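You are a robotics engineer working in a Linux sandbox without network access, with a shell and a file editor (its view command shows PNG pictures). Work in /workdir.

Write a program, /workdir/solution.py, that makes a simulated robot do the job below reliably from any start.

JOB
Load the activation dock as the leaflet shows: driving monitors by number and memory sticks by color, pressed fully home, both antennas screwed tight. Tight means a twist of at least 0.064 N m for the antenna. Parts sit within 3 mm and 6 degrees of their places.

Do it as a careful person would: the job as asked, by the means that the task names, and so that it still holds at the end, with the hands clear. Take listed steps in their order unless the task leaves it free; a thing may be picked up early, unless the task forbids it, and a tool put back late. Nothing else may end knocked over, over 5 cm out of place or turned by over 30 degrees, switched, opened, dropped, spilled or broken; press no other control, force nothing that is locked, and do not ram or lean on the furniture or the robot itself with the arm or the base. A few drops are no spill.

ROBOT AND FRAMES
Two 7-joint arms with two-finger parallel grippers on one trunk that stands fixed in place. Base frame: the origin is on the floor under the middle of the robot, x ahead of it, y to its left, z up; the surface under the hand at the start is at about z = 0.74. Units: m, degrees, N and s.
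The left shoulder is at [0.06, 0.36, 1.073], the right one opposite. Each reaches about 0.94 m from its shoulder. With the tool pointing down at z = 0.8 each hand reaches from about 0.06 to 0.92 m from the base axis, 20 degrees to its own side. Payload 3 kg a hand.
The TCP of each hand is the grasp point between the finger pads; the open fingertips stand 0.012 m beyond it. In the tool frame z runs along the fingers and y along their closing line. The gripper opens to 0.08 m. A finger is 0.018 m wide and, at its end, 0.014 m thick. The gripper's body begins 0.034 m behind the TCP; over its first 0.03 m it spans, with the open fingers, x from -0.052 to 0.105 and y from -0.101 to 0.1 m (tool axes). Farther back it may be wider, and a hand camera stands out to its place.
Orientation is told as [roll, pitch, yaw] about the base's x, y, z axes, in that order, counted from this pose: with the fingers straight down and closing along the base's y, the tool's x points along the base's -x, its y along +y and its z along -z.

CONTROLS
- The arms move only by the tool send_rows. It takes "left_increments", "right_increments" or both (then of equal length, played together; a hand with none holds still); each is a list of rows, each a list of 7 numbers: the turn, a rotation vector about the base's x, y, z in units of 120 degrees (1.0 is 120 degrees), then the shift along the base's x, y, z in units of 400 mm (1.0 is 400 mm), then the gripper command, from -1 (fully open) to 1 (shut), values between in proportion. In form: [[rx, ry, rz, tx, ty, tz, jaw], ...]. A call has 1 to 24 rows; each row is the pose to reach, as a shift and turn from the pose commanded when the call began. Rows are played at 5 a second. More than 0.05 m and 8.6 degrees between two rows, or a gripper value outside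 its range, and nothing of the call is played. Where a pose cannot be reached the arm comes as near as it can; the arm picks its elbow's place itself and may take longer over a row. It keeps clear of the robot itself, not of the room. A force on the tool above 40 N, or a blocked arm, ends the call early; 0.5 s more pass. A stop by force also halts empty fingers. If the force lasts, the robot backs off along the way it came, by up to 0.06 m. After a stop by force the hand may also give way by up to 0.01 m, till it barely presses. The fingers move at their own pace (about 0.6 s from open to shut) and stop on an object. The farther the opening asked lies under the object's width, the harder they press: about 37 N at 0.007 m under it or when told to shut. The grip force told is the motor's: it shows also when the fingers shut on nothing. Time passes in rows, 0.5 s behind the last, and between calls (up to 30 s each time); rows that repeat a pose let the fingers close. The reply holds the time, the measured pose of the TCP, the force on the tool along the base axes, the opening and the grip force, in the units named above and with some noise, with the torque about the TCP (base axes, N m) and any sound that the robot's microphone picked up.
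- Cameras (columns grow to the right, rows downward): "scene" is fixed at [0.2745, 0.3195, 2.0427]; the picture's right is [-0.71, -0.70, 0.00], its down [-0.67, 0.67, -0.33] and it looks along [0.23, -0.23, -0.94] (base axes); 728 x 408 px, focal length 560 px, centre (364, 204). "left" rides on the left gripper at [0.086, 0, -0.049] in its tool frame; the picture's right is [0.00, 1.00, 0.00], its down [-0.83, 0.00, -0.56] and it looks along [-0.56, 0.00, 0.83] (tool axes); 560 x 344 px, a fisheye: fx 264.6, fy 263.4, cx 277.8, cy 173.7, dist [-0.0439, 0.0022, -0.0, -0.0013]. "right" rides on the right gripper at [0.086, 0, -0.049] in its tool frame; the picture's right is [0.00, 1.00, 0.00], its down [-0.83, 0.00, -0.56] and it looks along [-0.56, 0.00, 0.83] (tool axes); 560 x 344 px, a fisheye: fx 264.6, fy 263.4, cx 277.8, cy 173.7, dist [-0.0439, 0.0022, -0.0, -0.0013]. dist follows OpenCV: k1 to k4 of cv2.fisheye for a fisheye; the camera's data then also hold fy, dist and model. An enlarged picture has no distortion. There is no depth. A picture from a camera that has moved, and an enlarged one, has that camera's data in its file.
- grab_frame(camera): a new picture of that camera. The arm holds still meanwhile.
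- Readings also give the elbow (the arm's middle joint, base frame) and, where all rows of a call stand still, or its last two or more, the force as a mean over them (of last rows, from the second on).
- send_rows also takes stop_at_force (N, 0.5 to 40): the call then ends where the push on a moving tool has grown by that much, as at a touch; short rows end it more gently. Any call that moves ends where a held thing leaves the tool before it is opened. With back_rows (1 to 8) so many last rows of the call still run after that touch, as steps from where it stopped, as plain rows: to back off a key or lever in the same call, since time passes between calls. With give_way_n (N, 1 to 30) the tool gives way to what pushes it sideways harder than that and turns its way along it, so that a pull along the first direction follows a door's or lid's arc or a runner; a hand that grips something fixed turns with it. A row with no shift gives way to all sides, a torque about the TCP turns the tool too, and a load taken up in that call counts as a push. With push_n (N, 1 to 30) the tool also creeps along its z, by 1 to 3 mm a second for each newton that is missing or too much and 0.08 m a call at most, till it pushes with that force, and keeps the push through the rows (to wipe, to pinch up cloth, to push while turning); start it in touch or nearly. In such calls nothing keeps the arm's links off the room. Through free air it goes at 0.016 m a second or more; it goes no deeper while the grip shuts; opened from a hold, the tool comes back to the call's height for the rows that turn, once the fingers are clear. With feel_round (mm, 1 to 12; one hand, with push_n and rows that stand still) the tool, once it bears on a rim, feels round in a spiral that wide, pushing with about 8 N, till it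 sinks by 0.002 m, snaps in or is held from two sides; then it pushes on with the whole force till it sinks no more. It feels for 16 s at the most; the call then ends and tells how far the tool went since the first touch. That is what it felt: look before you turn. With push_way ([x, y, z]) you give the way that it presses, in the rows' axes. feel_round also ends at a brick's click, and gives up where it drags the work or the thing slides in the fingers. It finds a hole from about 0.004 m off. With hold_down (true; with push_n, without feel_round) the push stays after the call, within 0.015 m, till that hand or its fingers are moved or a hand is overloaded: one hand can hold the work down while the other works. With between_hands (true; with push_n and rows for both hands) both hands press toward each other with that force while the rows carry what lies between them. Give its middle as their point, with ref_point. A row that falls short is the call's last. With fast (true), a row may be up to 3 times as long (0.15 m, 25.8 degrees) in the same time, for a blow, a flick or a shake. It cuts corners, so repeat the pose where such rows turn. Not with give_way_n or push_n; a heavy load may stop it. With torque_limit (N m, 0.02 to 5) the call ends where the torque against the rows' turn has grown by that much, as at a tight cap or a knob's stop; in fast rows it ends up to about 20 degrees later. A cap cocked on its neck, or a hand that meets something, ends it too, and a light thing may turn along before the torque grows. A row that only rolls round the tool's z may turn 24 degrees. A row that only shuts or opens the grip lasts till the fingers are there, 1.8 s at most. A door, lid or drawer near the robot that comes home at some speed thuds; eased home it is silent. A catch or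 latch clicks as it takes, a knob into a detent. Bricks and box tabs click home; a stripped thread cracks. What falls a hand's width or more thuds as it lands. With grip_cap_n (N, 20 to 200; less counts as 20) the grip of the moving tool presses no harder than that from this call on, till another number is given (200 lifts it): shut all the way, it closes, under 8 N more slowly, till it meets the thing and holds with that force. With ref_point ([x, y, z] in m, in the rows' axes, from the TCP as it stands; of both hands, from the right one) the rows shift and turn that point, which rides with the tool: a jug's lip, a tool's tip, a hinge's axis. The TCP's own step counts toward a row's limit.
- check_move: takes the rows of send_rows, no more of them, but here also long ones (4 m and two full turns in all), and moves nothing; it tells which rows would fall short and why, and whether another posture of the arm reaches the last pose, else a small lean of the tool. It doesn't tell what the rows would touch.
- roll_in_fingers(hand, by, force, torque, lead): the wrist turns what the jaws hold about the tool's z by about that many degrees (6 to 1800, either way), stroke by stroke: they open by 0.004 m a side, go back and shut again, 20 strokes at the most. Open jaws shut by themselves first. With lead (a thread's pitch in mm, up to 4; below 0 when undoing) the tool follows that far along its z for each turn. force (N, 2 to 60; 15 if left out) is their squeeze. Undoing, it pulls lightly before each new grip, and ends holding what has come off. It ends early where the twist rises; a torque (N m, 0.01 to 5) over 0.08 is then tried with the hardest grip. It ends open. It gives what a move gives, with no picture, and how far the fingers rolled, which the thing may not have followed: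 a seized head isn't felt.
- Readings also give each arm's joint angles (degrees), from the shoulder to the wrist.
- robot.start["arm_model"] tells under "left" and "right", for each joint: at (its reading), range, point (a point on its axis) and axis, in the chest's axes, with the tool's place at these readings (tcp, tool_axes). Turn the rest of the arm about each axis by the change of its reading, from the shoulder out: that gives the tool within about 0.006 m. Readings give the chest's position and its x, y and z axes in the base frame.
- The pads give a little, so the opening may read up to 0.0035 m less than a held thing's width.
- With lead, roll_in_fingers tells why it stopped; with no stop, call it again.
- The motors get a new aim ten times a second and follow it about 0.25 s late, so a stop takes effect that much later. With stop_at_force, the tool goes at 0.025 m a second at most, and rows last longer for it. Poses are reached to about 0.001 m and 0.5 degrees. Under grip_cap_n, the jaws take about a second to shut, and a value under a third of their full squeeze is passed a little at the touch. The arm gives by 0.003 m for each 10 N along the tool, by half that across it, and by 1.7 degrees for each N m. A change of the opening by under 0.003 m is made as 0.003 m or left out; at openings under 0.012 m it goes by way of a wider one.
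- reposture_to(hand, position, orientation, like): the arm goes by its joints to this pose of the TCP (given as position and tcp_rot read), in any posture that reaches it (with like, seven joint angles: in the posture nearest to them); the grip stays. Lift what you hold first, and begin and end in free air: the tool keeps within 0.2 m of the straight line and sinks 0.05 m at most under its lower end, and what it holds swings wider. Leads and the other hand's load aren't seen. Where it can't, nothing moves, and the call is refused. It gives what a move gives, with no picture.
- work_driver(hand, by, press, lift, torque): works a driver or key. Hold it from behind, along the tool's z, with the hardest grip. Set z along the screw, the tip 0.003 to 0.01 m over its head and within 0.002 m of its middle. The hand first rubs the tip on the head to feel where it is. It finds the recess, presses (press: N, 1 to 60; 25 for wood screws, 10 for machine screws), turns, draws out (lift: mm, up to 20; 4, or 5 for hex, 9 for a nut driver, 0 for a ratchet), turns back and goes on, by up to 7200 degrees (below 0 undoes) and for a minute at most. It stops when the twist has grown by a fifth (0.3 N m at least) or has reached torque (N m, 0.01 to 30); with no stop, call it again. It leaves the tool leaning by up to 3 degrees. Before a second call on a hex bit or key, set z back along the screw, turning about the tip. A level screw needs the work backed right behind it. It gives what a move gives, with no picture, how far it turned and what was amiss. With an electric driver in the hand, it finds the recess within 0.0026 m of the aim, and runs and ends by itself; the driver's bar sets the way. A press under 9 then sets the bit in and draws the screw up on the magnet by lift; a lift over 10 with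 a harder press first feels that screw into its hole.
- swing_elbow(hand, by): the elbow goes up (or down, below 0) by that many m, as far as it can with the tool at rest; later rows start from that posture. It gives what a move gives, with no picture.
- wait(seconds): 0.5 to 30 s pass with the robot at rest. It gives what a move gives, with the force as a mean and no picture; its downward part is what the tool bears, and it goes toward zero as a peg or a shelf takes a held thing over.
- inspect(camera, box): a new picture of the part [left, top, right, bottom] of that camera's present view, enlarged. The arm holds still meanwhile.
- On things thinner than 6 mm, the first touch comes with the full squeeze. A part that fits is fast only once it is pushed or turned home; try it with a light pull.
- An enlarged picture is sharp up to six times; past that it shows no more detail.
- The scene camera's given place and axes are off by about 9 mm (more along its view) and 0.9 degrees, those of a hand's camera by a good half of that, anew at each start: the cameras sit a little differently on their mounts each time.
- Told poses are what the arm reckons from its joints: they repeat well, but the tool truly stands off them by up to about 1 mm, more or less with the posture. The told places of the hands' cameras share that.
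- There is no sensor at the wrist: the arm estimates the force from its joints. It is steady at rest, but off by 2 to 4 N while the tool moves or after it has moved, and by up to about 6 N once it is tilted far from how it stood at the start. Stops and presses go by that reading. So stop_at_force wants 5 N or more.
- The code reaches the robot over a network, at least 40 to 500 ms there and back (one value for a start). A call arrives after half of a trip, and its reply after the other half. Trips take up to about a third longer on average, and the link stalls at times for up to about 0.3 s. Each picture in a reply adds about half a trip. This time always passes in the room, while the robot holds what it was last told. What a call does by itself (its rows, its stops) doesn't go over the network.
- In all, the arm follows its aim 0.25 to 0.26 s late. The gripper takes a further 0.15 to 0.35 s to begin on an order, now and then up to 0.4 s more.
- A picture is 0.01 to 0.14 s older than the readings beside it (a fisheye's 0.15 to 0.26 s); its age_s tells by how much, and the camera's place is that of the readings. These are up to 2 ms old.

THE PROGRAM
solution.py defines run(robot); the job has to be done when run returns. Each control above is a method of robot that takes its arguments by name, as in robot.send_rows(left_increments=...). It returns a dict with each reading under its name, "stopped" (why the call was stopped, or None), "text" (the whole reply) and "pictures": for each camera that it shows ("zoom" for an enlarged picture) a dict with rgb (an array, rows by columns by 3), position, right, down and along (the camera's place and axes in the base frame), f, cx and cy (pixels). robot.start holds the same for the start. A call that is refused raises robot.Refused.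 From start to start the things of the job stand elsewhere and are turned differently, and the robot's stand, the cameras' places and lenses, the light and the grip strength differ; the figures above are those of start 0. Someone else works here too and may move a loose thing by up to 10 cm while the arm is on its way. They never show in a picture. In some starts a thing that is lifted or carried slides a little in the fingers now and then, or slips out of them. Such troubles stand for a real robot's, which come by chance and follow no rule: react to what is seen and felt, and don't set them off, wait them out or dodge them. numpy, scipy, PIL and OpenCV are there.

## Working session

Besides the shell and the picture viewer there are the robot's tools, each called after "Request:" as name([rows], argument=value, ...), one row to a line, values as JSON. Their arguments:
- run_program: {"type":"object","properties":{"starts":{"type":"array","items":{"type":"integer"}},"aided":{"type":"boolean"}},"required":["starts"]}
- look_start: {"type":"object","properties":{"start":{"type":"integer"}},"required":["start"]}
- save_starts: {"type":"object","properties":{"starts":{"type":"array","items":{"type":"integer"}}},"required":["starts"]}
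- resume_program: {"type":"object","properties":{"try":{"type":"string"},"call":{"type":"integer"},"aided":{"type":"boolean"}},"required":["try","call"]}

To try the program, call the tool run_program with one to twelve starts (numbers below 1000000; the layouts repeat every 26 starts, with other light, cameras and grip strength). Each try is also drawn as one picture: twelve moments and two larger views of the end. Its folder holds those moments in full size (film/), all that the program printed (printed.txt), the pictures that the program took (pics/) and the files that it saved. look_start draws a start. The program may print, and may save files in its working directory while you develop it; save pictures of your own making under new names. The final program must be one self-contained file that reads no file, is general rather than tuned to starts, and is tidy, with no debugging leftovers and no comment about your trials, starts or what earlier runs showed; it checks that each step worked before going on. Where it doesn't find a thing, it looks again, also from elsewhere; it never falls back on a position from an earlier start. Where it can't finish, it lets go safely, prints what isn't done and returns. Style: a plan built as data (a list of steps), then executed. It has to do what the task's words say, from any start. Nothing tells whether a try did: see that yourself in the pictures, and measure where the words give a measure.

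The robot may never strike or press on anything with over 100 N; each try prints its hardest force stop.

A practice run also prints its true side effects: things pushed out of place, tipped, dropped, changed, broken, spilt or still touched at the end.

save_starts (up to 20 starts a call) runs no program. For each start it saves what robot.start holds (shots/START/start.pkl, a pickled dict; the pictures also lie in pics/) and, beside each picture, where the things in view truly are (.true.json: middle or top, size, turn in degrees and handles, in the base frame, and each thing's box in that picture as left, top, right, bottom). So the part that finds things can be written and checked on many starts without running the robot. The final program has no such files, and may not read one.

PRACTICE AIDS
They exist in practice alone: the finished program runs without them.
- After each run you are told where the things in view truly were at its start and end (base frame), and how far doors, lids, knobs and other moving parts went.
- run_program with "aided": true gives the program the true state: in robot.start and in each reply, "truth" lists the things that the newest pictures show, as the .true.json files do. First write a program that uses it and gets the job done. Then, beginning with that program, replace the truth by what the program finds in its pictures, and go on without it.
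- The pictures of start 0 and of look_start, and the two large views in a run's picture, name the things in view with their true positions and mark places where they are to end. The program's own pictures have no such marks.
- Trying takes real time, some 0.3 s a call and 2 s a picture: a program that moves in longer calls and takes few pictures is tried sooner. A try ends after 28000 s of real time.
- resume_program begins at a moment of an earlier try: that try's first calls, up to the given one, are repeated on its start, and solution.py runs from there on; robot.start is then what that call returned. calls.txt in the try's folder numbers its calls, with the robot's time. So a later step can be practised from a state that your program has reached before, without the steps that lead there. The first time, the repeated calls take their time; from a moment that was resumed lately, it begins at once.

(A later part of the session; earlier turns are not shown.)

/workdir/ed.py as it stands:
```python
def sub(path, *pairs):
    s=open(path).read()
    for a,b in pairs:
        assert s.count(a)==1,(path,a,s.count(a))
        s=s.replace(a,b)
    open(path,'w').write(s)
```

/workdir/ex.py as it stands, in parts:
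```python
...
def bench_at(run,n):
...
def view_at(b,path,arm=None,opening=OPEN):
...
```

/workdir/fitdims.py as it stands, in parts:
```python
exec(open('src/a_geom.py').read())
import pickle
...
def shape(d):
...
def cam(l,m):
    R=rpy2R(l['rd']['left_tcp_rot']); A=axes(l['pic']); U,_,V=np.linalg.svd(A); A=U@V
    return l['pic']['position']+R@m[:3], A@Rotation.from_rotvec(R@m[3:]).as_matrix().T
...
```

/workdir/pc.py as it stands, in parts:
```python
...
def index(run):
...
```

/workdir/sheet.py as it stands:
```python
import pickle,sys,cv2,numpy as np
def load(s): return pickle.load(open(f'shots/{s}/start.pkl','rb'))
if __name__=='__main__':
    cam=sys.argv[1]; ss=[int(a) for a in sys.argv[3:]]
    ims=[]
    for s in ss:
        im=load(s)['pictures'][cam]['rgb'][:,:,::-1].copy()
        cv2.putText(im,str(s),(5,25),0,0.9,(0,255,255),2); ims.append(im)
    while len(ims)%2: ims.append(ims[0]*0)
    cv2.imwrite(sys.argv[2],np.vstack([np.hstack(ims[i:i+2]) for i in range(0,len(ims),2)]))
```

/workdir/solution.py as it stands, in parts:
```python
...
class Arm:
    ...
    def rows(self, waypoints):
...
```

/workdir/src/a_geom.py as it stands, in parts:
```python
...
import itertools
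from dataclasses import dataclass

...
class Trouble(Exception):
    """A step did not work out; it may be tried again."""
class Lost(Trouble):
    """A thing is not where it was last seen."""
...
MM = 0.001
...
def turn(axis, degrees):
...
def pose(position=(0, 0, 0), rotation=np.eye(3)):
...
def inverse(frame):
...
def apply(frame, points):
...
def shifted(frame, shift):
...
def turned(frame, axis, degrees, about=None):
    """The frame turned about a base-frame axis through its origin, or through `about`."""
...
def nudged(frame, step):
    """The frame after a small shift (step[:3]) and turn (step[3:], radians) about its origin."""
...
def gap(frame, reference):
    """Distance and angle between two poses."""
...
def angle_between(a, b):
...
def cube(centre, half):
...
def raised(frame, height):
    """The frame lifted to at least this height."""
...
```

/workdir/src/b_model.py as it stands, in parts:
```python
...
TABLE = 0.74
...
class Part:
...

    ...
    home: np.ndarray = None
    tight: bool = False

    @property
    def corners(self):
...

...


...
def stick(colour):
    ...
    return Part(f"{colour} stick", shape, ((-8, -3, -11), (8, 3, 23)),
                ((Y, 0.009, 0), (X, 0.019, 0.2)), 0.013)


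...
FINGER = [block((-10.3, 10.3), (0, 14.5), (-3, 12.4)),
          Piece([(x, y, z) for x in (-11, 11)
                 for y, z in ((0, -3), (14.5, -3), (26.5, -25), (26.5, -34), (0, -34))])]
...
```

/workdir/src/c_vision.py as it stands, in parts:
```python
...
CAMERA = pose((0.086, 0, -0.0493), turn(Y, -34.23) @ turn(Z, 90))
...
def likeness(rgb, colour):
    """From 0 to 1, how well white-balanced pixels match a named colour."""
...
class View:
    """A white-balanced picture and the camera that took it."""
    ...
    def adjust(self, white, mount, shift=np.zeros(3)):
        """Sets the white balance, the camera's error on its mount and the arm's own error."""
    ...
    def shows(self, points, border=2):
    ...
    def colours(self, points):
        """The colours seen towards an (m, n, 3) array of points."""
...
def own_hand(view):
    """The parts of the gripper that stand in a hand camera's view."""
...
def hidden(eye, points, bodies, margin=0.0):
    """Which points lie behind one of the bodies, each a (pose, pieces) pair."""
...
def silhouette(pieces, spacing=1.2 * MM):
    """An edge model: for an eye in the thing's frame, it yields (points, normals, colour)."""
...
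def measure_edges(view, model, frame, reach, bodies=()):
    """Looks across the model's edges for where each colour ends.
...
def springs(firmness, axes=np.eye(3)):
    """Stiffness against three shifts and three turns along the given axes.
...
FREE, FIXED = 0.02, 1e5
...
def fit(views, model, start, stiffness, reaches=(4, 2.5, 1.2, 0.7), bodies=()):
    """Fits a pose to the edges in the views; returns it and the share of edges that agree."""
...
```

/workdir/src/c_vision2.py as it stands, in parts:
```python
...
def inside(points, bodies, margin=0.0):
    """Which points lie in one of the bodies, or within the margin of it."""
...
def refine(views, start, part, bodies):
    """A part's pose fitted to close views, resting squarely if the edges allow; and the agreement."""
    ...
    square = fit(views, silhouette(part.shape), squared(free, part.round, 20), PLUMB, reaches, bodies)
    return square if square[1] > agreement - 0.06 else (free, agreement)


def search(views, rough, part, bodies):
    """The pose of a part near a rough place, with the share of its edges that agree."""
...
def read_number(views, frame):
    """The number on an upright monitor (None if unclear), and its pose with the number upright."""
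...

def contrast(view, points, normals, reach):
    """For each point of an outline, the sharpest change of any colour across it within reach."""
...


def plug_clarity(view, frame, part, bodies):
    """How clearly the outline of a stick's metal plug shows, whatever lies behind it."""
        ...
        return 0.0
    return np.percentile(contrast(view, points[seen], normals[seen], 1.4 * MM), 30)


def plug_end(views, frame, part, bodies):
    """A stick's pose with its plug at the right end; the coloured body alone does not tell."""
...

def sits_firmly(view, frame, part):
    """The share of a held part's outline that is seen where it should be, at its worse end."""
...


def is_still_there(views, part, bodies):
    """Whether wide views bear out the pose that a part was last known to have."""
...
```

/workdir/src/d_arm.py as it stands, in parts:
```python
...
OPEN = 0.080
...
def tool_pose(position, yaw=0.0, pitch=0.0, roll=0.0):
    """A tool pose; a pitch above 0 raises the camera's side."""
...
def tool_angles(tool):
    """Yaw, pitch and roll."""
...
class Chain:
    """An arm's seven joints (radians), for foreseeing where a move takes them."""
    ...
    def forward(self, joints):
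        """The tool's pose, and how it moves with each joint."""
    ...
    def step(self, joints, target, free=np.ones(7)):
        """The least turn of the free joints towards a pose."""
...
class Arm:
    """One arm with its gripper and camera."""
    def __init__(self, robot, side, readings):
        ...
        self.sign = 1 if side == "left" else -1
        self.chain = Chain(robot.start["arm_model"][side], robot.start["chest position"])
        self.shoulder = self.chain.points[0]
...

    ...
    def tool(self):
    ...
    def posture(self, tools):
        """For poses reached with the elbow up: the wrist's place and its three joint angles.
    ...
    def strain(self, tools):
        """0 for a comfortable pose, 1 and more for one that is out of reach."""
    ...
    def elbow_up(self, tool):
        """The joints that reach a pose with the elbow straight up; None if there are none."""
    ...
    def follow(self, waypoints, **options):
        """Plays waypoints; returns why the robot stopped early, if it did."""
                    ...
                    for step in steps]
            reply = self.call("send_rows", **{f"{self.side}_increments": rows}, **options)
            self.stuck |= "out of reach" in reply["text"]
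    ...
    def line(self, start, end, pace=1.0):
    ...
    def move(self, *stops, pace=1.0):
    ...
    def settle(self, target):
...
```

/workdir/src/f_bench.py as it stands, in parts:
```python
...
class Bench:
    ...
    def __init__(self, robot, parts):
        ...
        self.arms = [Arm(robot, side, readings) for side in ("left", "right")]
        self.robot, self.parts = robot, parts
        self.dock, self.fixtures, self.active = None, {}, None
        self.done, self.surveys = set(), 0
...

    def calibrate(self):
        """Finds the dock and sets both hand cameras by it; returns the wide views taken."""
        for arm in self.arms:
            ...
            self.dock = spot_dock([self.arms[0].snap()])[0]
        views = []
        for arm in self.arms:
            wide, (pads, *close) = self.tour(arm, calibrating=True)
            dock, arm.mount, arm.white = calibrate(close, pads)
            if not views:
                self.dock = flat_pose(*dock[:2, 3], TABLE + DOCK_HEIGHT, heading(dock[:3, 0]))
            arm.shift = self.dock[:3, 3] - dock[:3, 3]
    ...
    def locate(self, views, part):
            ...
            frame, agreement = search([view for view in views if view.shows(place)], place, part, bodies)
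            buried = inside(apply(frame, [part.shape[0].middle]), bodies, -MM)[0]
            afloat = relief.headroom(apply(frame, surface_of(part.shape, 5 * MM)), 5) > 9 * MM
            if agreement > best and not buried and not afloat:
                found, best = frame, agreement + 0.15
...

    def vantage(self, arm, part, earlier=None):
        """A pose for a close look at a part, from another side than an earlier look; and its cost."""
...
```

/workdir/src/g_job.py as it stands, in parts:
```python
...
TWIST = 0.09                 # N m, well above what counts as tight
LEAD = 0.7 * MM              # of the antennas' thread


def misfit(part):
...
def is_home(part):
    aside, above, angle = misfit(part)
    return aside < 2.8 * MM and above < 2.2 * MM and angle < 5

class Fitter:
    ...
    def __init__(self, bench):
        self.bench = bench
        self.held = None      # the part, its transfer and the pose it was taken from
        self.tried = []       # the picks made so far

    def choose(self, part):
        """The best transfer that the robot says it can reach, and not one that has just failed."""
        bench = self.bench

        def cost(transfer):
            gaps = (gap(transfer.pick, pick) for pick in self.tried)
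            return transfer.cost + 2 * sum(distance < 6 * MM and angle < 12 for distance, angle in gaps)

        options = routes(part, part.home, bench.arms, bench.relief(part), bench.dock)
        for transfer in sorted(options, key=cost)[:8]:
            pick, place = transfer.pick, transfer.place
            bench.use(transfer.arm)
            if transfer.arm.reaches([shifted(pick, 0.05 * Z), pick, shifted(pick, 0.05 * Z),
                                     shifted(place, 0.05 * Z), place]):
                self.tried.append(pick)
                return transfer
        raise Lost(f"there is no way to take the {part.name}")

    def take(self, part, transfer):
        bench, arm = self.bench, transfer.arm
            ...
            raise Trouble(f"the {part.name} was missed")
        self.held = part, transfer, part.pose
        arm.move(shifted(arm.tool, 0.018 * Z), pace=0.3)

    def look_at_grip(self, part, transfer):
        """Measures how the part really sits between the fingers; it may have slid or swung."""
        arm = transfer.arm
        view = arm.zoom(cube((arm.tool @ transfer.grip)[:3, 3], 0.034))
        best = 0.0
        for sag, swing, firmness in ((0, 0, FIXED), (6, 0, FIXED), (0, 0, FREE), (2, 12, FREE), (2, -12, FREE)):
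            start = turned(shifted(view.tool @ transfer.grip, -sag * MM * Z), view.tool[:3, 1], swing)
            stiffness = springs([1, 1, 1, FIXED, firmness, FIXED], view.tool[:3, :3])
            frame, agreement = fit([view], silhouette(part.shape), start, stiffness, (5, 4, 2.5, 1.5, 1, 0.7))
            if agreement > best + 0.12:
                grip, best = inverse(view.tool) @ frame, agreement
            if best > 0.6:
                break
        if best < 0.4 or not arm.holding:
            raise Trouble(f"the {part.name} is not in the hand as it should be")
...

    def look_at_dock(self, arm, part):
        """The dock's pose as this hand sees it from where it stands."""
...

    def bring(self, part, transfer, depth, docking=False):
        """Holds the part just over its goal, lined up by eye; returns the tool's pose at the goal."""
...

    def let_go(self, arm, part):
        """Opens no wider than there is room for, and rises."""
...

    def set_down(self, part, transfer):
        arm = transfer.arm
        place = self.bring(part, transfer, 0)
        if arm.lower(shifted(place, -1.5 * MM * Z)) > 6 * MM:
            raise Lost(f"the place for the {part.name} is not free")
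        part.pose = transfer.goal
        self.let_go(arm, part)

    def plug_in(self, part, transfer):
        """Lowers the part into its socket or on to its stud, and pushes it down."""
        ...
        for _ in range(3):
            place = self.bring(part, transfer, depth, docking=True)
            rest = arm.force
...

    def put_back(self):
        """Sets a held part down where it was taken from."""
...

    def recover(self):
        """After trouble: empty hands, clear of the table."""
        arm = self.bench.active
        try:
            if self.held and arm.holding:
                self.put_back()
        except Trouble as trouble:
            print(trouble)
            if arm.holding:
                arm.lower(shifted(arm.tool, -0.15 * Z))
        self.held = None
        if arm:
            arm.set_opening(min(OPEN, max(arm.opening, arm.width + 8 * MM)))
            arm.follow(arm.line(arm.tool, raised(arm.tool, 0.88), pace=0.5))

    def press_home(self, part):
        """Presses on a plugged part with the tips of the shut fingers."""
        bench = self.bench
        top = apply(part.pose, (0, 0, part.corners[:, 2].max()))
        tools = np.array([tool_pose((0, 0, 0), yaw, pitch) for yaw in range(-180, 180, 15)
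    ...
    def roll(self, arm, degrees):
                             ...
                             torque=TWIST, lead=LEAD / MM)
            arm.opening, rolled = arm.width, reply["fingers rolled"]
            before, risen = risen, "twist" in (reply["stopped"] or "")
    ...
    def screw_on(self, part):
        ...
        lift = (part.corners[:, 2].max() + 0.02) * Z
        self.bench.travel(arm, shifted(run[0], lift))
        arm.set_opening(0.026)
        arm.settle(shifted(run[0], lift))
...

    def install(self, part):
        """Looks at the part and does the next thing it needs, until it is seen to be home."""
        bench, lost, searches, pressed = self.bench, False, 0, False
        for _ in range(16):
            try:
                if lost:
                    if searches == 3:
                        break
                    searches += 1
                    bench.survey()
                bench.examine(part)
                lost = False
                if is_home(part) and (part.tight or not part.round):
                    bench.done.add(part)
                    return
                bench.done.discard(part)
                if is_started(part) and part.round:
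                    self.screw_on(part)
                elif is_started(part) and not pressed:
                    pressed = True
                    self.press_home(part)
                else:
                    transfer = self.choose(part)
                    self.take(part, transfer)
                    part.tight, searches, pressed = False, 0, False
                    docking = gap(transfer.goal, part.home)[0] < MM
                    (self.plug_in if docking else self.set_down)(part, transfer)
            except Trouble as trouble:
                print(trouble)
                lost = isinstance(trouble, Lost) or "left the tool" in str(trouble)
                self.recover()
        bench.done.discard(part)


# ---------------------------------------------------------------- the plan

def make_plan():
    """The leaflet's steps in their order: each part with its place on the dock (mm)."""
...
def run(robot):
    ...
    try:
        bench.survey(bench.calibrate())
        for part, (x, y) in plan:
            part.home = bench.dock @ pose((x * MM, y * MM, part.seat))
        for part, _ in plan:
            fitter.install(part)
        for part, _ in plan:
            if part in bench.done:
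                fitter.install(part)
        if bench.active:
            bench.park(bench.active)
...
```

```bash
cd /workdir; cat > t25.py <<'E'
from ex import *
def check(v,grip,part):
    start=v.tool@grip
    f,a=fit([v],silhouette(part.shape),start,springs([1,1,1,FIXED,FIXED,FIXED]),(2.5,1.5,1,0.7))
    p,n,o,w=measure_edges(v,silhouette(part.shape,0.7*MM),f,2*MM)
    side=n@v.camera[:3,1]; good=w*(np.abs(o)<0.5*MM); wrong=w*(np.abs(o)>0.8*MM)
    # inside strip
    inner=[]
    for pts,nor,col in silhouette(part.shape[:1],0.7*MM)(apply(inverse(f),v.eye)):
        pts=apply(f,pts); nor=nor@f[:3,:3].T; ok=v.shows(pts,8)&~hidden(v.eye,pts,own_hand(v),MM)
        for s in(-1,1):
            m=ok&(s*(nor@v.camera[:3,1])>0.6)
            inner.append(likeness(v.colours((pts[m]-1.5*MM*nor[m])[:,None]),col).mean() if m.sum()>3 else 1)
    e=[good[s*side>0.6].mean() if (s*side>0.6).sum()>4 else -1 for s in(-1,1)]
    return a,gap(f,start)[0]*1000,*e,*inner
G=[];B=[];K=[]
for p in sorted(glob.glob('runs/022_*/grip_*.pkl')):
    if 'start7' in p or p.endswith(('20/grip_808.pkl','9/grip_148.pkl')): continue
    d=pickle.load(open(p,'rb')); part=next(q for q,_ in make_plan() if q.name==d['name'])
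    v=View(d['lens'],d['width']); v.adjust(d['white'],d['mount'],d['shift'])
    if (v.tool@d['grip'])[2,3]<0.8: continue
    r=check(v,d['grip'],part); G.append(r); K.append(0 if part.number else 2 if part.round else 1)
    if min(r[2:4])<0.4: print(p[9:],d['name'],np.round(r,2),'w%.0f'%(d['width']*1000),tool_angles(v.tool)[1].round())
    row=[]
    for sag,swing in ((-3,0),(-5,0),(-10,0),(0,8),(0,-8),(-3,15),(-3,-15),(0,30)):
        g=inverse(v.tool)@turned(shifted(v.tool@d['grip'],-sag*MM*Z),v.tool[:3,1],swing,v.tool[:3,3])
        row.append(check(v,g,part))
    B.append(row)
pickle.dump((np.array(G),np.array(B),np.array(K)),open('/tmp/g.pkl','wb'))
G,B,K=pickle.load(open('/tmp/g.pkl','rb'))
for k in range(3):
    print(k,(K==k).sum(),'good p5',np.percentile(G[K==k],5,axis=0),'min',G[K==k].min(0))
    for j in range(8): print('   ',j,np.percentile(B[K==k,j],50,axis=0),np.percentile(B[K==k,j],90,axis=0))
E
python t25.py
```

```text
start1/grip_431.pkl monitor 6 [0.69 0.29 0.66 0.   1.   0.23] w24 0.0
start1/grip_570.pkl left antenna [ 0.91  0.26  1.   -1.    1.    1.  ] w13 -8.0
start1/grip_623.pkl right antenna [ 0.86  0.51  0.95 -1.    1.    1.  ] w13 0.0
start12/grip_212.pkl monitor 3 [0.41 0.3  0.54 0.   1.   1.  ] w46 24.0
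start12/grip_464.pkl monitor 6 [0.66 0.24 0.46 0.02 1.   0.01] w24 -16.0
start12/grip_593.pkl pink stick [0.73 0.16 1.   0.   1.   0.72] w9 -10.0
start12/grip_602.pkl pink stick [0.73 0.18 0.14 1.   1.   1.  ] w9 -10.0
start12/grip_750.pkl left antenna [ 0.84  0.22  1.   -1.    1.    1.  ] w13 8.0
start12/grip_76.pkl monitor 1 [0.42 0.2  0.64 0.   1.   0.  ] w46 8.0
start2/grip_373.pkl monitor 4 [0.62 0.18 0.68 0.05 0.59 0.17] w24 -0.0
start2/grip_444.pkl monitor 6 [0.7  0.45 0.68 0.04 1.   0.06] w24 -0.0
start2/grip_536.pkl left antenna [ 0.9   0.18  0.97 -1.    1.    1.  ] w13 -0.0
start2/grip_594.pkl right antenna [ 0.86  0.38  1.   -1.    1.    1.  ] w13 -0.0
start20/grip_442.pkl monitor 6 [0.69 0.35 0.66 0.17 1.   0.12] w24 -0.0
start20/grip_730.pkl right antenna [ 0.84  0.26  0.95 -1.    1.    1.  ] w13 -0.0
start21/grip_333.pkl monitor 5 [0.58 0.79 0.1  0.27 1.   0.27] w24 0.0
start21/grip_366.pkl monitor 6 [0.7  0.57 0.68 0.   1.   0.  ] w24 -0.0
start21/grip_467.pkl left antenna [ 0.76  0.32  0.97 -1.    1.    1.  ] w13 -0.0
start21/grip_524.pkl right antenna [ 0.92  0.28  0.95 -1.    1.    1.  ] w13 0.0
start23/grip_419.pkl purple stick [0.43 0.41 0.29 1.   1.   1.  ] w9 32.0
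start23/grip_673.pkl left antenna [ 0.79  0.29  0.95 -1.    1.    1.  ] w13 0.0
start23/grip_727.pkl right antenna [ 0.69  0.27  1.   -1.    1.    1.  ] w13 8.0
start25/grip_482.pkl left antenna [ 0.92  0.13  1.   -1.    0.98  1.  ] w13 0.0
start25/grip_534.pkl right antenna [ 0.43  0.84  0.42 -1.    1.    1.  ] w13 -2.0
start3/grip_211.pkl monitor 3 [0.84 0.22 1.   0.35 1.   0.4 ] w46 -24.0
start3/grip_342.pkl monitor 6 [0.7  0.04 0.68 0.   1.   0.  ] w24 -8.0
start3/grip_422.pkl pink stick [0.63 0.25 0.   1.   1.   1.  ] w9 24.0
start3/grip_513.pkl left antenna [ 0.93  0.75  1.   -1.    1.    1.  ] w13 -16.0
start6/grip_413.pkl monitor 6 [0.68 0.63 0.67 0.   1.   0.31] w24 0.0
start6/grip_572.pkl left antenna [ 0.92  1.11  0.95 -1.    1.    1.  ] w13 0.0
start6/grip_620.pkl right antenna [ 0.82  0.48  0.95 -1.    1.    1.  ] w13 -0.0
start9/grip_116.pkl monitor 1 [0.56 0.43 0.64 0.   1.   0.  ] w46 0.0
start9/grip_387.pkl monitor 6 [0.49 0.25 0.66 0.   1.   0.35] w24 -8.0
start9/grip_494.pkl pink stick [0.43 0.08 0.   0.   0.67 1.  ] w9 -5.0
start9/grip_528.pkl pink stick [0.66 0.09 0.   1.   1.   0.97] w19 -36.0
start9/grip_564.pkl left antenna [ 0.9   0.57  0.95 -1.    1.    1.  ] w13 -8.0
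start9/grip_621.pkl right antenna [ 0.92  1.05  1.   -1.    1.    1.  ] w13 -16.0
0 58 good p5 [0.55 0.2  0.49 0.   0.47 0.  ] min [0.41 0.03 0.1  0.   0.14 0.  ]
    0 [0.41 1.52 0.64 0.   1.   0.26] [0.7  2.33 0.98 0.53 1.   0.8 ]
    1 [0.23 0.17 0.02 0.   1.   0.  ] [0.32 1.38 0.28 0.19 1.   0.16]
    2 [0.12 0.1  0.   0.   1.   0.  ] [0.17 0.22 0.05 0.06 1.   0.27]
    3 [0.38 0.66 0.21 0.   1.   0.57] [0.46 1.23 0.52 0.8  1.   1.  ]
    4 [0.43 0.71 0.41 0.   1.   0.  ] [0.54 1.36 0.57 0.77 1.   0.75]
    5 [0.29 0.67 0.09 0.26 1.   0.42] [0.38 1.2  0.73 1.   1.   1.  ]
    6 [0.47 0.43 0.41 0.   1.   0.  ] [0.5  1.5  0.44 0.19 1.   0.2 ]
    7 [0.18 0.15 0.05 0.05 1.   0.46] [0.28 0.85 0.41 0.74 1.   0.89]
1 26 good p5 [0.48 0.08 0.   0.11 1.   0.68] min [0.43 0.06 0.   0.   0.67 0.62]
    0 [0.27 0.04 0.   0.   1.   0.  ] [0.52 0.11 0.   0.   1.   0.21]
    1 [0. 0. 0. 0. 1. 0.] [0.33 0.09 0.   0.   1.   0.  ]
    2 [0. 0. 0. 0. 1. 0.] [0.05 0.01 0.   0.   1.   1.  ]
    3 [0.54 0.22 0.   1.   1.   1.  ] [0.98 0.63 1.   1.   1.   1.  ]
    4 [0.5  0.27 0.   1.   1.   1.  ] [0.79 0.66 1.   1.   1.   1.  ]
    5 [0.48 0.08 0.   0.   1.   0.  ] [0.67 0.24 1.   0.   1.   1.  ]
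    6 [0. 0. 0. 0. 1. 0.] [0.47 0.1  0.   1.   1.   0.96]
    7 [0.38 0.15 0.   0.02 1.   1.  ] [0.66 0.4  1.   1.   1.   1.  ]
2 19 good p5 [ 0.67  0.18  0.89 -1.    0.98  1.  ] min [ 0.43  0.13  0.42 -1.    0.95  1.  ]
    0 [ 0.35  0.66  0.08 -1.    1.    1.  ] [ 0.62  1.18  0.96 -1.    1.    1.  ]
    1 [ 0.21  0.18  0.06 -1.    1.    1.  ] [ 0.29  0.49  0.06 -1.    1.    1.  ]
    2 [ 0.    0.01  0.   -1.    1.    1.  ] [ 0.06  0.11  0.01 -1.    1.    1.  ]
    3 [ 0.4   0.36  0.03 -1.    0.99  1.  ] [ 0.6   0.73  0.49 -1.    1.    1.  ]
    4 [ 0.35  0.28  0.   -1.    1.    1.  ] [0.49 0.57 0.49 0.52 1.   1.  ]
    5 [ 0.32  0.33  0.3  -1.    1.    1.  ] [ 0.48  0.51  0.48 -1.    1.    1.  ]
    6 [ 0.19  0.31  0.   -1.    1.    1.  ] [ 0.23  0.52  0.05 -1.    1.    1.  ]
    7 [ 0.17  0.21  0.03 -1.    0.47  1.  ] [0.25 0.49 0.19 0.   0.89 1.  ]
```

```bash
cd /workdir; cat > t26.py <<'E'
from ex import *
for f in sorted(glob.glob('runs/022_*/trace.txt')):
    run=f.split('/')[1]; I=index(run)
    for l in open(f):
        if '] examine' in l: name=' '.join(l.split()[3:5]); ne=int(re.search(r' c(\d+)\]',l)[1])
        if '] choose' in l: ch=l
        if 'not in the hand' in l:
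            n=int(re.search(r' c(\d+)\]',l)[1])+1
            if n not in I: continue
            b=bench_at(run,ne); part=next(p for p in b.parts if p.name==name); arm=b.arms[ch.split()[3]=='r']
            g=lambda k:np.array(re.search(k+r'=\[(.*?)\]',ch)[1].split(),float)
            w=float(re.search(r'w=(\d+)',ch)[1]); place=tool_pose((0,0,0),*g('place')); goal=pose(g('goal')*MM,b.dock[:3,:3])
            if abs(g('goal')[2]-760)<1: goal[:3,:3]=turn(Z,g('place')[0]+(90 if w==46 else 0))
            v=view_at(b,I[n],arm,w*MM); out=[]
            for G in spun(goal,180):
                place[:3,3]=apply(G,g('at')*MM); st=v.tool@inverse(place)@G
                fr,a=fit([v],silhouette(part.shape),st,springs([1,1,1,FIXED,FIXED,FIXED]),(2.5,1.5,1,0.7)); out.append((round(a,2),round(gap(fr,st)[0]*1000,1),round(sits_firmly(v,fr,part),2)))
            print(run,n,name,w,np.array(out).tolist())
E
python t26.py
```

```text
022_start1 499 purple stick 9.0 [[0.13, 0.0, 0.29], [0.13, 0.0, 0.29]]
022_start13 209 monitor 2 24.0 [[0.02, 0.0, 0.1], [0.02, 0.0, 0.05]]
022_start2 57 monitor 1 46.0 [[0.02, 0.1, 0.4], [0.03, 0.1, 0.3]]
022_start2 130 monitor 1 24.0 [[0.09, 0.3, 0.4], [0.09, 0.3, 0.31]]
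022_start21 110 monitor 2 46.0 [[0.03, 0.1, 0.29], [0.05, 0.2, 0.42]]
022_start21 252 monitor 4 46.0 [[0.04, 0.1, 0.21], [0.39, 0.2, 0.83]]
022_start23 190 monitor 3 46.0 [[0.39, 0.6, 1.0], [0.0, 0.0, 0.0]]
022_start25 256 monitor 4 46.0 [[0.02, 0.0, 0.45], [0.2, 1.5, 0.29]]
022_start9 504 pink stick 9.0 [[0.29, 0.2, 0.29], [0.29, 0.2, 0.29]]
```

```bash
cd /workdir; python - <<'E'
from ed import sub
s=open('src/c_vision2.py').read()
a=s.index('def contrast('); b=s.index('def plug_clarity'); s=s[:a]+s[b:]
a=s.index('def sits_firmly'); b=s.index('def is_still_there'); s=s[:a]+s[b:]
s=s.replace('''    return np.percentile(contrast(view, points[seen], normals[seen], 1.4 * MM), 30)
''','''    strip = points[seen, None] + np.arange(-5, 6)[None, :, None] * 0.4 * MM * normals[seen, None]
    profile = np.log(view.colours(strip) + 0.05)
    return np.percentile(np.linalg.norm(profile[:, 3:] - profile[:, :-3], axis=2).max(axis=1), 30)
''')
s=s.replace('''    return square if square[1] > agreement - 0.06 else (free, agreement)''','''    slight = gap(square[0], free)[1] < 12
    return square if square[1] > agreement - (0.2 if slight else 0.06) else (free, agreement)''')
open('src/c_vision2.py','w').write(s)

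sub('src/b_model.py',('''    tight: bool = False
''','''    tight: bool = False
    eyes: tuple = ()     # where it has been looked at from since it was last taken
'''),('((Y, 0.009, 0), (X, 0.019, 0.2)), 0.013)','((Y, 0.009, 0), (X, 0.019, 0.2), (Z, 0.050, 0.6)), 0.013)'))

s=open('src/f_bench.py').read(); a=s.index('    def vantage(self')
s=s[:a]+'''    def vantage(self, arm, part):
        """A pose for a close look at a part, from another side than earlier looks; and its cost."""
        tools, costs = [], []
        for yaw, pitch, distance in itertools.product(range(-180, 180, 20), (-12, 0, 15, 28),
                                                      (0.135, 0.165, 0.2, 0.25)):
            tool = tool_pose((0, 0, 0), yaw, pitch)
            camera = tool @ CAMERA
            tools.append(shifted(tool, part.centre - camera[:3, 3] - distance * camera[:3, 2]))
            costs.append(8 * distance)
        tools = np.array(tools)
        eyes = (tools @ CAMERA)[:, :3, 3]
        costs += 3 * arm.strain(tools) + np.where(arm.strain(tools) < 0.7, 0, np.inf)
        costs += np.abs(arm.posture(tools)[3] - arm.posture(arm.tool)[3]) / 400
        hand = np.vstack([HAND_POINTS, finger_points(OPEN)])
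        costs[self.relief().headroom(carried(tools, hand), 11) < 25 * MM] = np.inf
        for index, eye in enumerate(part.eyes):
            partner = index == len(part.eyes) - 1 and len(part.eyes) % 2
            apart = angle_between(eyes - part.centre, eye - part.centre)
            costs += np.maximum(0, 50 - apart) / 8 if partner else np.maximum(0, 25 - apart) / 50
        bodies, outline = self.bodies(part), apply(part.pose, surface_of(part.shape[:1], 10 * MM))
        order = np.argsort(costs)[:30]
        costs = costs[order] + [4 * hidden(eyes[i], outline, bodies).mean() for i in order]
        return tools[order[costs.argmin()]], costs.min()

    def examine(self, part):
        """Measures a part's pose from two close views, and reads an upright monitor's number."""
        if part.pose is None:
            raise Lost(f"the {part.name} was not found")
        part.eyes = part.eyes[:len(part.eyes) // 2 * 2]
        arm = min(self.arms, key=lambda arm: self.vantage(arm, part)[1] + 0.7 * (arm is not self.active))
        views = []
        for _ in range(2):
            tool, cost = self.vantage(arm, part)
            if not np.isfinite(cost):
                raise Lost(f"the {part.name} is out of reach")
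            self.travel(arm, tool)
            if arm.opening < OPEN:
                arm.set_opening(OPEN)
            views.append(arm.zoom(cube(part.centre, 0.038)))
            part.eyes += (views[-1].eye,)
        bodies = self.bodies(part)
        frame, agreement = refine(views, part.pose, part, bodies)
        if agreement < 0.65:
            other = refine(views, search(views, part.centre, part, bodies)[0], part, bodies)
            frame, agreement = max((frame, agreement), other, key=lambda found: found[1])
        if agreement < 0.42 or is_buried(frame, part, bodies):
            raise Lost(f"the {part.name} is not where it was")
        part.pose = frame
        if part.number and frame[2, 2] > 0.9:
            number, part.pose = read_number(views, frame)
            if number != part.number:
                raise Trouble(f"the number on {part.name} could not be read")
        elif not part.number and not part.round:
            part.pose = plug_end(views, frame, part, bodies)
        return agreement
'''
open('src/f_bench.py','w').write(s)
sub('src/f_bench.py',('''            buried = inside(apply(frame, [part.shape[0].middle]), bodies, -MM)[0]
''',''),('and not buried and not afloat','and not afloat and not is_buried(frame, part, bodies)'),
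('''        views = []
        for arm in self.arms:
            wide, (pads, *close) = self.tour(arm, calibrating=True)
            dock, arm.mount, arm.white = calibrate(close, pads)
            if not views:
''','''        views = []
        for arm in self.arms:
            wide, dock = self.set_camera(arm)
            if not views:
'''),
('''    def calibrate(self):
''','''    def set_camera(self, arm):
        """Tours until the arm's camera is set; returns the wide views and the dock as it sees it."""
        for _ in DETOURS:
            wide, (pads, *close) = self.tour(arm, calibrating=True)
            try:
                dock, arm.mount, arm.white = calibrate(close, pads)
                return wide, dock
            except Trouble as trouble:
                print(trouble)
                self.surveys += 1
        raise Trouble(f"the {arm.side} camera cannot be used")

    def calibrate(self):
'''),
('''        self.robot, self.parts = robot, parts
''','''        self.robot, self.parts, self.readings = robot, parts, readings
'''))
open('src/c_vision2.py','a').write('''

def is_buried(frame, part, bodies):
    """Whether a pose would put the middle of the part inside another thing."""
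    return inside(apply(frame, [part.shape[0].middle]), bodies, -MM)[0]
''')

s=open('src/g_job.py').read()
def cut(a,b,new):
    global s
    i=s.index(a); j=s.index(b); s=s[:i]+new+s[j:]
cut('    def choose(self','    def take(self','''    def choose(self, part):
        """The best transfer within the arm's joints, and not one that has been tried before."""
        bench = self.bench

        def cost(transfer):
            gaps = (gap(transfer.pick, pick) for pick in self.tried)
            return transfer.cost + 1.5 * sum(distance < 6 * MM and angle < 12 for distance, angle in gaps)

        for transfer in sorted(routes(part, part.home, bench.arms, bench.relief(part), bench.dock), key=cost):
            if all(transfer.arm.elbow_up(shifted(tool, lift * Z)) is not None
                   for tool in (transfer.pick, transfer.place) for lift in (0, 0.04)):
                self.tried.append(transfer.pick)
                return transfer
        raise Lost(f"there is no way to take the {part.name}")

''')
cut('    def look_at_grip(self','    def look_at_dock(self','''    def look_at_grip(self, part, transfer):
        """Measures how the part sits between the fingers, and makes sure that it has not slid."""
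        arm = transfer.arm
        view = arm.zoom(cube((arm.tool @ transfer.grip)[:3, 3], 0.034))
        frame, agreement = fit([view], silhouette(part.shape), view.tool @ transfer.grip,
                               springs([1, 1, 1, FIXED, FIXED, FIXED]), (3, 2, 1.5, 1, 0.7))
        if not arm.holding:
            raise Lost(f"the {part.name} has left the hand")
        if agreement < 0.3:
            raise Trouble(f"the {part.name} has slid in the fingers")
        transfer.grip = inverse(view.tool) @ frame
        return agreement

''')
cut('    def bring(self','    def let_go(self','''    def bring(self, part, transfer, depth):
        """Holds the part just over its place, lined up by eye; returns the tool's pose at the place."""
        bench, arm = self.bench, transfer.arm
        bench.travel(arm, shifted(transfer.place, (depth + 22 * MM) * Z), (part, transfer.grip), slack=50)
        part.pose = arm.tool @ transfer.grip
        self.look_at_grip(part, transfer)
        place = self.look_at_dock(arm, part) @ inverse(bench.dock) @ transfer.place
        arm.move(shifted(place, (depth + 6 * MM) * Z), pace=0.3)
        arm.settle(shifted(place, (depth + 6 * MM) * Z))
        return place

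''')
cut('    def set_down(self','    def plug_in(self','''    def set_down(self, part, transfer):
        """Lowers the part until it touches the table, however far it may have slid in the fingers."""
        arm = transfer.arm
        self.bench.travel(arm, shifted(transfer.place, 0.03 * Z), (part, transfer.grip), slack=50)
        arm.lower(shifted(transfer.place, -1.5 * MM * Z))
        part.pose = transfer.goal
        self.let_go(arm, part)

''')
cut('    def put_back(self','    def press_home(self','''    def recover(self):
        """After trouble: a held part is set down where there is room, and the hand is clear."""
        bench, arm = self.bench, self.bench.active
        for attempt in range(3):
            try:
                if self.held and arm.holding and attempt < 2:
                    part, transfer = self.held
                    self.set_down(part, put_aside(part, transfer, bench.relief(part), bench.dock, attempt))
                elif arm:
                    if self.held and arm.holding:
                        arm.lower(shifted(arm.tool, (TABLE - arm.tool[2, 3]) * Z))
                    self.held = None
                    arm.set_opening(min(OPEN, max(arm.opening, arm.width + 8 * MM)))
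                    arm.follow(arm.line(arm.tool, raised(arm.tool, 0.87), pace=0.5))
                return
            except Trouble as trouble:
                print(trouble)

''')
cut('    def install(self','# ---------------------------------------------------------------- the plan','''    def install(self, part):
        """Looks at the part and does the next thing it needs, until it is seen to be home."""
        bench, lost, searches, setbacks, pressed = self.bench, False, 0, 0, False
        while setbacks < 9 and searches + lost <= 3 and bench.readings["time_s"] < PATIENCE:
            try:
                if lost:
                    searches += 1
                    bench.done.discard(part)
                    bench.survey()
                bench.examine(part)
                lost = False
                if is_home(part) and (part.tight or not part.round):
                    bench.done.add(part)
                    return
                bench.done.discard(part)
                setbacks += 0.4
                if misfit(part)[0] < 8 * MM and len(part.eyes) == 2 and not is_started(part):
                    continue
                if is_started(part) and part.round:
                    self.screw_on(part)
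                elif is_started(part) and not pressed:
                    pressed = True
                    self.press_home(part)
                else:
                    transfer = self.choose(part)
                    self.take(part, transfer)
                    searches, pressed = 0, False
                    docking = gap(transfer.goal, part.home)[0] < MM
                    (self.plug_in if docking else self.set_down)(part, transfer)
            except Trouble as trouble:
                print(trouble)
                setbacks += 1
                lost = isinstance(trouble, Lost)
                self.recover()


''')
open('src/g_job.py','w').write(s)
sub('src/g_job.py',('depth, docking=True)','depth)'),
('''        self.held = part, transfer, part.pose
''','''        self.held, part.tight, part.eyes = (part, transfer), False, ()
'''),('# the part, its transfer and the pose it was taken from','# the part and its transfer'),
('above < 2.2 * MM and angle < 5','abs(above) < 2.2 * MM and angle < 5'),
('''LEAD = 0.7 * MM              # of the antennas' thread
''','''LEAD = 0.7 * MM              # of the antennas' thread
PATIENCE = 3000              # s, after which nothing new is begun
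'''),
('''        self.bench.travel(arm, shifted(run[0], lift))
''','''        self.bench.travel(arm, shifted(run[0], lift), slack=12)
'''),
('''        bench.survey(bench.calibrate())
''','''        bench.survey(bench.calibrate())
        while bench.surveys < 3 and (len(bench.fixtures) < 4 or any(part.pose is None for part, _ in plan)):
            bench.survey()
'''),
('''            if part in bench.done:
                fitter.install(part)
''','''            fitter.install(part)
'''))
open('src/e_plan.py','a').write('''

def put_aside(part, transfer, relief, dock, choice):
    """The transfer changed to end on a free piece of the table: a monitor upright, others laid over."""
    arm, grip = transfer.arm, transfer.grip
    spots = free_spots(dock, relief, arm.tool[:3, 3], 3 + choice)[choice:]
    options = list(itertools.product(spots, range(-180, 180, 20), range(-40, 65, 4)))
    if not options:
        raise Trouble(f"there is no room to set the {part.name} down")
    tools = np.array([tool_pose(spot, yaw, pitch) for (spot, _), yaw, pitch in options])
    lowest = np.vstack([apply(grip, part.corners), FINGER[0].extremes + 3 * MM * Z])
    tools[:, 2, 3] += TABLE - carried(tools, lowest)[..., 2].min(axis=1)
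    lean = np.degrees(np.arccos(np.clip((tools @ grip)[:, 2, 2], -1, 1)))
    tip = np.minimum(lean, np.abs(90 - lean) + 15) / 6 if part.number else np.abs(90 - lean) / 25
    costs = (np.array([cost for (_, cost), _, _ in options]) + tip + effort(arm, tools)
             + np.abs(arm.posture(tools)[3] - arm.posture(arm.tool)[3]) / 200
             + relief.crowding(tools, np.full(len(tools), transfer.width))[0])
    if not np.isfinite(costs.min()):
        raise Trouble(f"there is no room to set the {part.name} down")
    return replace(transfer, goal=tools[costs.argmin()] @ grip)
''')
sub('src/a_geom.py',('import dataclass','import dataclass, replace'))
E
./mk.sh; cat tr.py | head -30
```

```text
import json,glob,sys
def truth(s):
    out={}
    for c in ['scene','left','right']:
        for t in json.load(open(f'shots/{s}/pics/000_{c}.true.json'))['things']:
            out[(t['name'],tuple(t.get('centre',t.get('top',[0]))))]=t
    return list(out.values())
if __name__=='__main__':
  from sheet import load
  for s in range(26):
    d=load(s)
    print('---',s,d['left_position'],d['right_position'],d['pictures']['scene']['position'])
    for t in sorted(truth(s),key=lambda t:t['name']):
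        if t['name'] in('driving monitor','plug-in holder','leaflet') or 'dock' in t['name'] :
            if t['name']=='driving monitor' and t['tilt']==0 and t['centre'][2]>0.765: continue
            print('   ',t['name'],t['centre'],t['yaw'],t['tilt'], t['size'] if t['name'] not in('driving monitor','plug-in holder') else '')
```

```bash
cd /workdir; cat > fake.py <<'E'
import dev
from t14 import *
from collections import Counter
class Ref(Exception): pass
class Rob:
    Refused=Ref
    def __init__(s,layout,sgn,slip,seed):
        s.start=load(layout); s.rd={k:v for k,v in s.start.items() if k!='pictures'}; s.t=0; s.C=Counter(); s.rng=np.random.default_rng(seed); s.slip=slip
        s.ch={a:Chain(s.start['arm_model'][a],s.start['chest position']) for a in('left','right')}
        s.q={a:np.radians(s.start[a+'_joint angles']) for a in s.ch}; s.cmd={a:s.ch[a].forward(s.q[a])[0] for a in s.ch}
        s.w={a:0.08 for a in s.ch}; s.held=None; s.dock,s.fixed,s.parts=scene(layout,sgn); s.true={p:p.pose for p in s.parts}; s.low=9; s.log=[]; s.countdown=None
    def out(s,text='',stopped=None,**k):
        for a in s.ch:
            T=s.ch[a].forward(s.q[a])[0]; h=bool(s.held and s.held[0]==a)
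            s.rd.update({a+'_position':T[:3,3],a+'_tcp_rot':tool_angles(T)[::-1],a+'_joint angles':np.degrees(s.q[a]),a+'_width':s.w[a],a+'_grasp_force':20*h})
        s.t+=0.3; return {**s.rd,'time_s':s.t,'text':text,'stopped':stopped,**k}
    def links(s,a):
        c=s.ch[a]; q=s.q[a]; fr=np.eye(4); P=[]
        for p,ax,d in zip(c.points,c.axes,q-c.zero):
            P.append(apply(fr,p)); R=turn(ax,np.degrees(d)); fr=fr@pose(p-R@p,R)
        P=np.array(P); pts=np.array([P[3],P[4],(P[3]+P[4])/2]); 
        over=np.array([s.rel.under(p+np.array([[0,0,0],[.04,0,0],[-.04,0,0],[0,.04,0],[0,-.04,0]]),11).max() if p[0]>s.dock[0,3]-0.31 else 0.3 for p in pts])
        return (pts[:,2]-0.07-over).min()
    def drop(s,p,near):
        rel=Relief(s.fixed+[(f,q.shape) for q,f in s.true.items() if q is not p])
        for k in range(2000):
            att=[turn(X,90),turn(X,-90),turn(X,90),turn(Y,90),np.eye(3)][s.rng.integers(5 if p.number else 4 if not p.round else 2)]
            f=pose(near+s.rng.normal(0,0.02+k*1e-4,3),turn(Z,s.rng.uniform(0,360))@att); pts=apply(f,surface_of(p.shape,3*MM))
            base=rel.under(f[:3,3],0); f[2,3]+=base-pts[:,2].min(); pts=apply(f,surface_of(p.shape,3*MM))
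            if base<0.7745 and rel.headroom(pts,1)>-0.2*MM and f[0,3]>s.dock[0,3]-0.25 and f[1,3]<s.dock[1,3]+0.33: s.true[p]=f; return
    def send_rows(s,**k):
        a='left' if 'left_increments' in k else 'right'; rows=np.array(k[a+'_increments']); c=s.ch[a]; base=s.cmd[a]; text=''; s.C['rows']+=1
        d=np.diff(np.vstack([np.zeros(7),rows]),axis=0)
        if (np.linalg.norm(d[:,3:6],axis=1)*0.4>0.05).any() or (np.linalg.norm(d[:,:3],axis=1)*120>8.6).any(): s.C['REFUSED']+=1; raise Ref('row steps')
        for r in rows:
            G=nudged(base,np.r_[r[3:6]*0.4,np.radians(r[:3]*120)]); s.cmd[a]=G; s.t+=0.2
            for _ in range(3): s.q[a]=np.clip(s.q[a]+c.step(s.q[a],G),*c.ranges.T)
            T=c.forward(s.q[a])[0]
            if gap(T,G)[0]>0.005 or gap(T,G)[1]>2: text='out of reach'
            s.low=min(s.low,s.links(a))
            if s.held and s.countdown is not None and len(rows)>8:
                s.countdown-=1
                if s.countdown<0:
                    p=s.held[1]; s.held=None; s.countdown=None; s.drop(p,T[:3,3]); s.cmd[a]=T; s.C['slip']+=1; return s.out(stopped='the held thing left the tool')
        o=(1-rows[-1,6])/2*0.08; s.t+=0.5; s.C['short']+=bool(text)
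        if s.held and s.held[0]==a:
            if o>s.w[a]+0.002:
                p=s.held[1]; f=T@s.held[2]; s.held=None; s.w[a]=o
                if gap(f,p.home)[0]<0.02: s.true[p]=f if not p.round else shifted(p.home,0.004*Z*(not s.screwing)); s.true[p]=p.home if not p.round else s.true[p]
                elif np.abs(f[2,:3]).max()>0.98 and (p.number or abs(f[2,2])<0.5): s.true[p]=f
                else: s.drop(p,f[:3,3])
        else:
            if o<s.w[a]-0.003 and s.want and np.linalg.norm(s.true[s.want[0]][:3,3]-T[:3,3])<0.03 and o<s.want[1]:
                p=s.want[0]; s.held=(a,p,inverse(T)@s.true[p]); s.w[a]=s.want[1]; s.countdown=s.rng.integers(2,10) if s.rng.random()<s.slip and not s.screwing else None
            else: s.w[a]=o
        if 'push_n' in k: text+=' snap'
        return s.out(text)
    def reposture_to(s,hand,position,orientation,like):
        G=tool_pose(position,*orientation[::-1]); q=np.radians(like); c=s.ch[hand]
        for _ in range(4): q=q+c.step(q,G)
        P=np.array([c.forward(x)[0][:3,3] for x in np.linspace(s.q[hand],q,30)]); u=P[-1]-P[0]; t=np.clip((P-P[0])@u/(u@u+1e-9),0,1)
        if np.linalg.norm(P-P[0]-t[:,None]*u,axis=1).max()>0.2 or P[:,2].min()<min(P[0,2],P[-1,2])-0.05: s.C['hopref']+=1; raise Ref('swing')
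        s.q[hand]=q; s.cmd[hand]=G; s.t+=3; s.C['hop'+'L'*bool(s.held)]+=1; return s.out()
    def roll_in_fingers(s,**k): s.t+=5; return s.out(stopped='twist',**{'fingers rolled':10})
def simulate(layout,sgn,slip,seed):
    r=Rob(layout,sgn,slip,seed); r.want=None; r.screwing=False; msgs=[]
    dev.print=lambda *a:msgs.append(str(a[0]))
    b=Bench(r,r.parts); f=Fitter(b); b.dock=r.dock; r.rel=Relief(r.fixed)
    for a in b.arms: a.offsets=[np.zeros(3)]; b.park(a)
    b.readings.update(r.out())
    class V: pass
    def zoom(s,*a): v=V(); v.tool=s.tool; v.eye=(s.tool@CAMERA)[:3,3]; return v
    Arm.zoom=Arm.snap=zoom
    def survey(views=None):
        for a in sorted(b.arms,key=lambda a:a is not b.active): b.tour(a)
        b.surveys+=1; r.t+=15
        for p in r.parts: p.pose=r.true[p]
    b.survey=survey
    dev.fit=lambda views,m,start,*a:(start,1.0)
    dev.refine=lambda views,st,p,bodies:(r.true[p],1.0 if gap(st,r.true[p])[0]<0.035 else 0)
    dev.search=lambda views,c,p,bodies:(p.pose,0)
    dev.read_number=lambda views,fr:(cur[0].number,fr); dev.plug_end=lambda v,fr,*a:fr
    survey(); b.fixtures={i:x for i,x in enumerate(r.fixed)}
    take=f.take; so=f.screw_on
    def tk(p,t): r.want=(p,t.width); r.screwing=False; r.C['pick']+=1; take(p,t)
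    def sc(p): r.want=(p,0.013); r.screwing=True; so(p); r.true[p]=p.home; p.tight=True
    f.take=tk; f.screw_on=sc; cur=[None]
    for rnd in range(2):
        for p in r.parts: cur[0]=p; f.install(p)
    miss=[p for p in r.parts if p not in b.done]
    return r,b,miss,msgs
if __name__=='__main__':
    sgn,slip=int(sys.argv[1]),float(sys.argv[2]); seed=int(sys.argv[3])
    for s in (map(int,sys.argv[4:]) if len(sys.argv)>4 else range(26)):
        t0=time.time(); r,b,miss,msgs=simulate(s,sgn,slip,seed*100+s)
        print(s,'t%.0f'%r.t,'low%.0f'%(r.low*1000),*[f'{k}{v}' for k,v in r.C.items() if v and k!='rows'],[p.name for p in miss] or '',dict(Counter(m[:45] for m in msgs if 'slipped' not in m)) or '',flush=True)
        for p in miss: pickle.dump((s,r.parts.index(p),r.dock,r.fixed,r.parts),open(f'/tmp/miss_{s}_{sgn}_{seed}_{r.parts.index(p)}.pkl','wb'))
E
(timeout 560 python fake.py 1 0 0 > /tmp/a.txt 2>&1 & timeout 560 python fake.py -1 0 0 > /tmp/b.txt 2>&1; wait); cat /tmp/a.txt /tmp/b.txt
```

```text
0 t1314 low102 hop24 pick14 REFUSED28 ['antenna', 'antenna'] {'send_rows was refused: row steps': 28}
1 t1369 low132 hop43 pick16 hopref7 hopL2 REFUSED29 ['antenna', 'antenna'] {'the right arm finds no way there': 1, 'send_rows was refused: row steps': 29}
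0 t1292 low100 pick14 hop24 hopref3 REFUSED28 ['antenna', 'antenna'] {'send_rows was refused: row steps': 28}
1 t1281 low130 pick16 hop32 hopref1 hopL3 REFUSED30 ['antenna', 'antenna'] {'send_rows was refused: row steps': 30}
```

```bash
cd /workdir; python - <<'E'
from ed import sub
sub('fake.py',("or (np.linalg.norm(d[:,:3],axis=1)*120>8.6).any()","or (np.degrees(((RR:=Rotation.from_rotvec(np.radians(120*np.vstack([np.zeros(3),rows[:,:3]]))))[1:]*RR[:-1].inv()).magnitude())>8.6).any()"),
("            s.low=min(s.low,s.links(a))\n",""),("        o=(1-rows","        s.low=min(s.low,s.links(a)); o=(1-rows"),("for _ in range(3): s.q[a]","for _ in range(2): s.q[a]"))
E
export OMP_NUM_THREADS=1 OPENBLAS_NUM_THREADS=1; python -m cProfile -s cumtime fake.py 1 0 0 0 2>&1 | head -40 | cut -c1-150
```

```text
0 t763 low102 hop10 pick14  
         18994318 function calls (18979592 primitive calls) in 78.728 seconds

   Ordered by: cumulative time

   ncalls  tottime  percall  cumtime  percall filename:lineno(function)
    392/1    0.032    0.000   78.731   78.731 {built-in method builtins.exec}
        1    0.000    0.000   78.731   78.731 fake.py:1(<module>)
        1    0.000    0.000   78.220   78.220 fake.py:64(simulate)
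       20    0.001    0.000   77.813    3.891 <string>:264(install)
       36    0.003    0.000   44.205    1.228 <string>:212(examine)
      298    1.141    0.004   33.302    0.112 <string>:30(__init__)
      297    0.003    0.000   33.214    0.112 <string>:28(relief)
    20123    8.684    0.000   28.274    0.001 <string>:151(crossing)
      144    0.259    0.002   28.249    0.196 <string>:188(vantage)
  109/102    0.010    0.000   23.528    0.231 <string>:47(travel)
   557660   22.078    0.000   22.078    0.000 {method 'reduce' of 'numpy.ufunc' objects}
       14    0.014    0.001   19.261    1.376 <string>:39(choose)
     3914    2.924    0.001   17.500    0.004 <string>:48(under)
     3366    0.362    0.000   17.363    0.005 <string>:55(headroom)
       14    0.000    0.000   17.277    1.234 <string>:227(routes)
       27    0.508    0.019   16.627    0.616 <string>:143(transfers)
       26    0.002    0.000   15.922    0.612 <string>:204(onward)
    22827    0.008    0.000   14.115    0.001 {built-in method builtins.min}
       72    0.001    0.000   14.099    0.196 <string>:217(<lambda>)
      448   13.075    0.029   13.075    0.029 {dilate}
      382    0.088    0.000   10.880    0.028 <string>:59(crowding)
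    56179    0.043    0.000   10.074    0.000 {method 'min' of 'numpy.ndarray' objects}
    56235    0.024    0.000   10.031    0.000 _methods.py:45(_amin)
    53997    0.040    0.000    9.872    0.000 {method 'max' of 'numpy.ndarray' objects}
    54053    0.023    0.000    9.832    0.000 _methods.py:41(_amax)
        1    0.001    0.001    7.966    7.966 <string>:212(detours)
     5411    1.089    0.000    7.591    0.001 <string>:117(posture)
       14    0.000    0.000    6.481    0.463 fake.py:84(tk)
       14    0.002    0.000    6.481    0.463 <string>:54(take)
   103323    1.498    0.000    4.850    0.000 numeric.py:1556(cross)
    13566    4.665    0.000    4.673    0.000 <string>:19(carried)
       10    0.000    0.000    4.481    0.448 <string>:126(plug_in)
      168    0.004    0.000    4.102    0.024 <string>:222(move)
     1890    0.044    0.000    3.670    0.002 <string>:142(strain)
```

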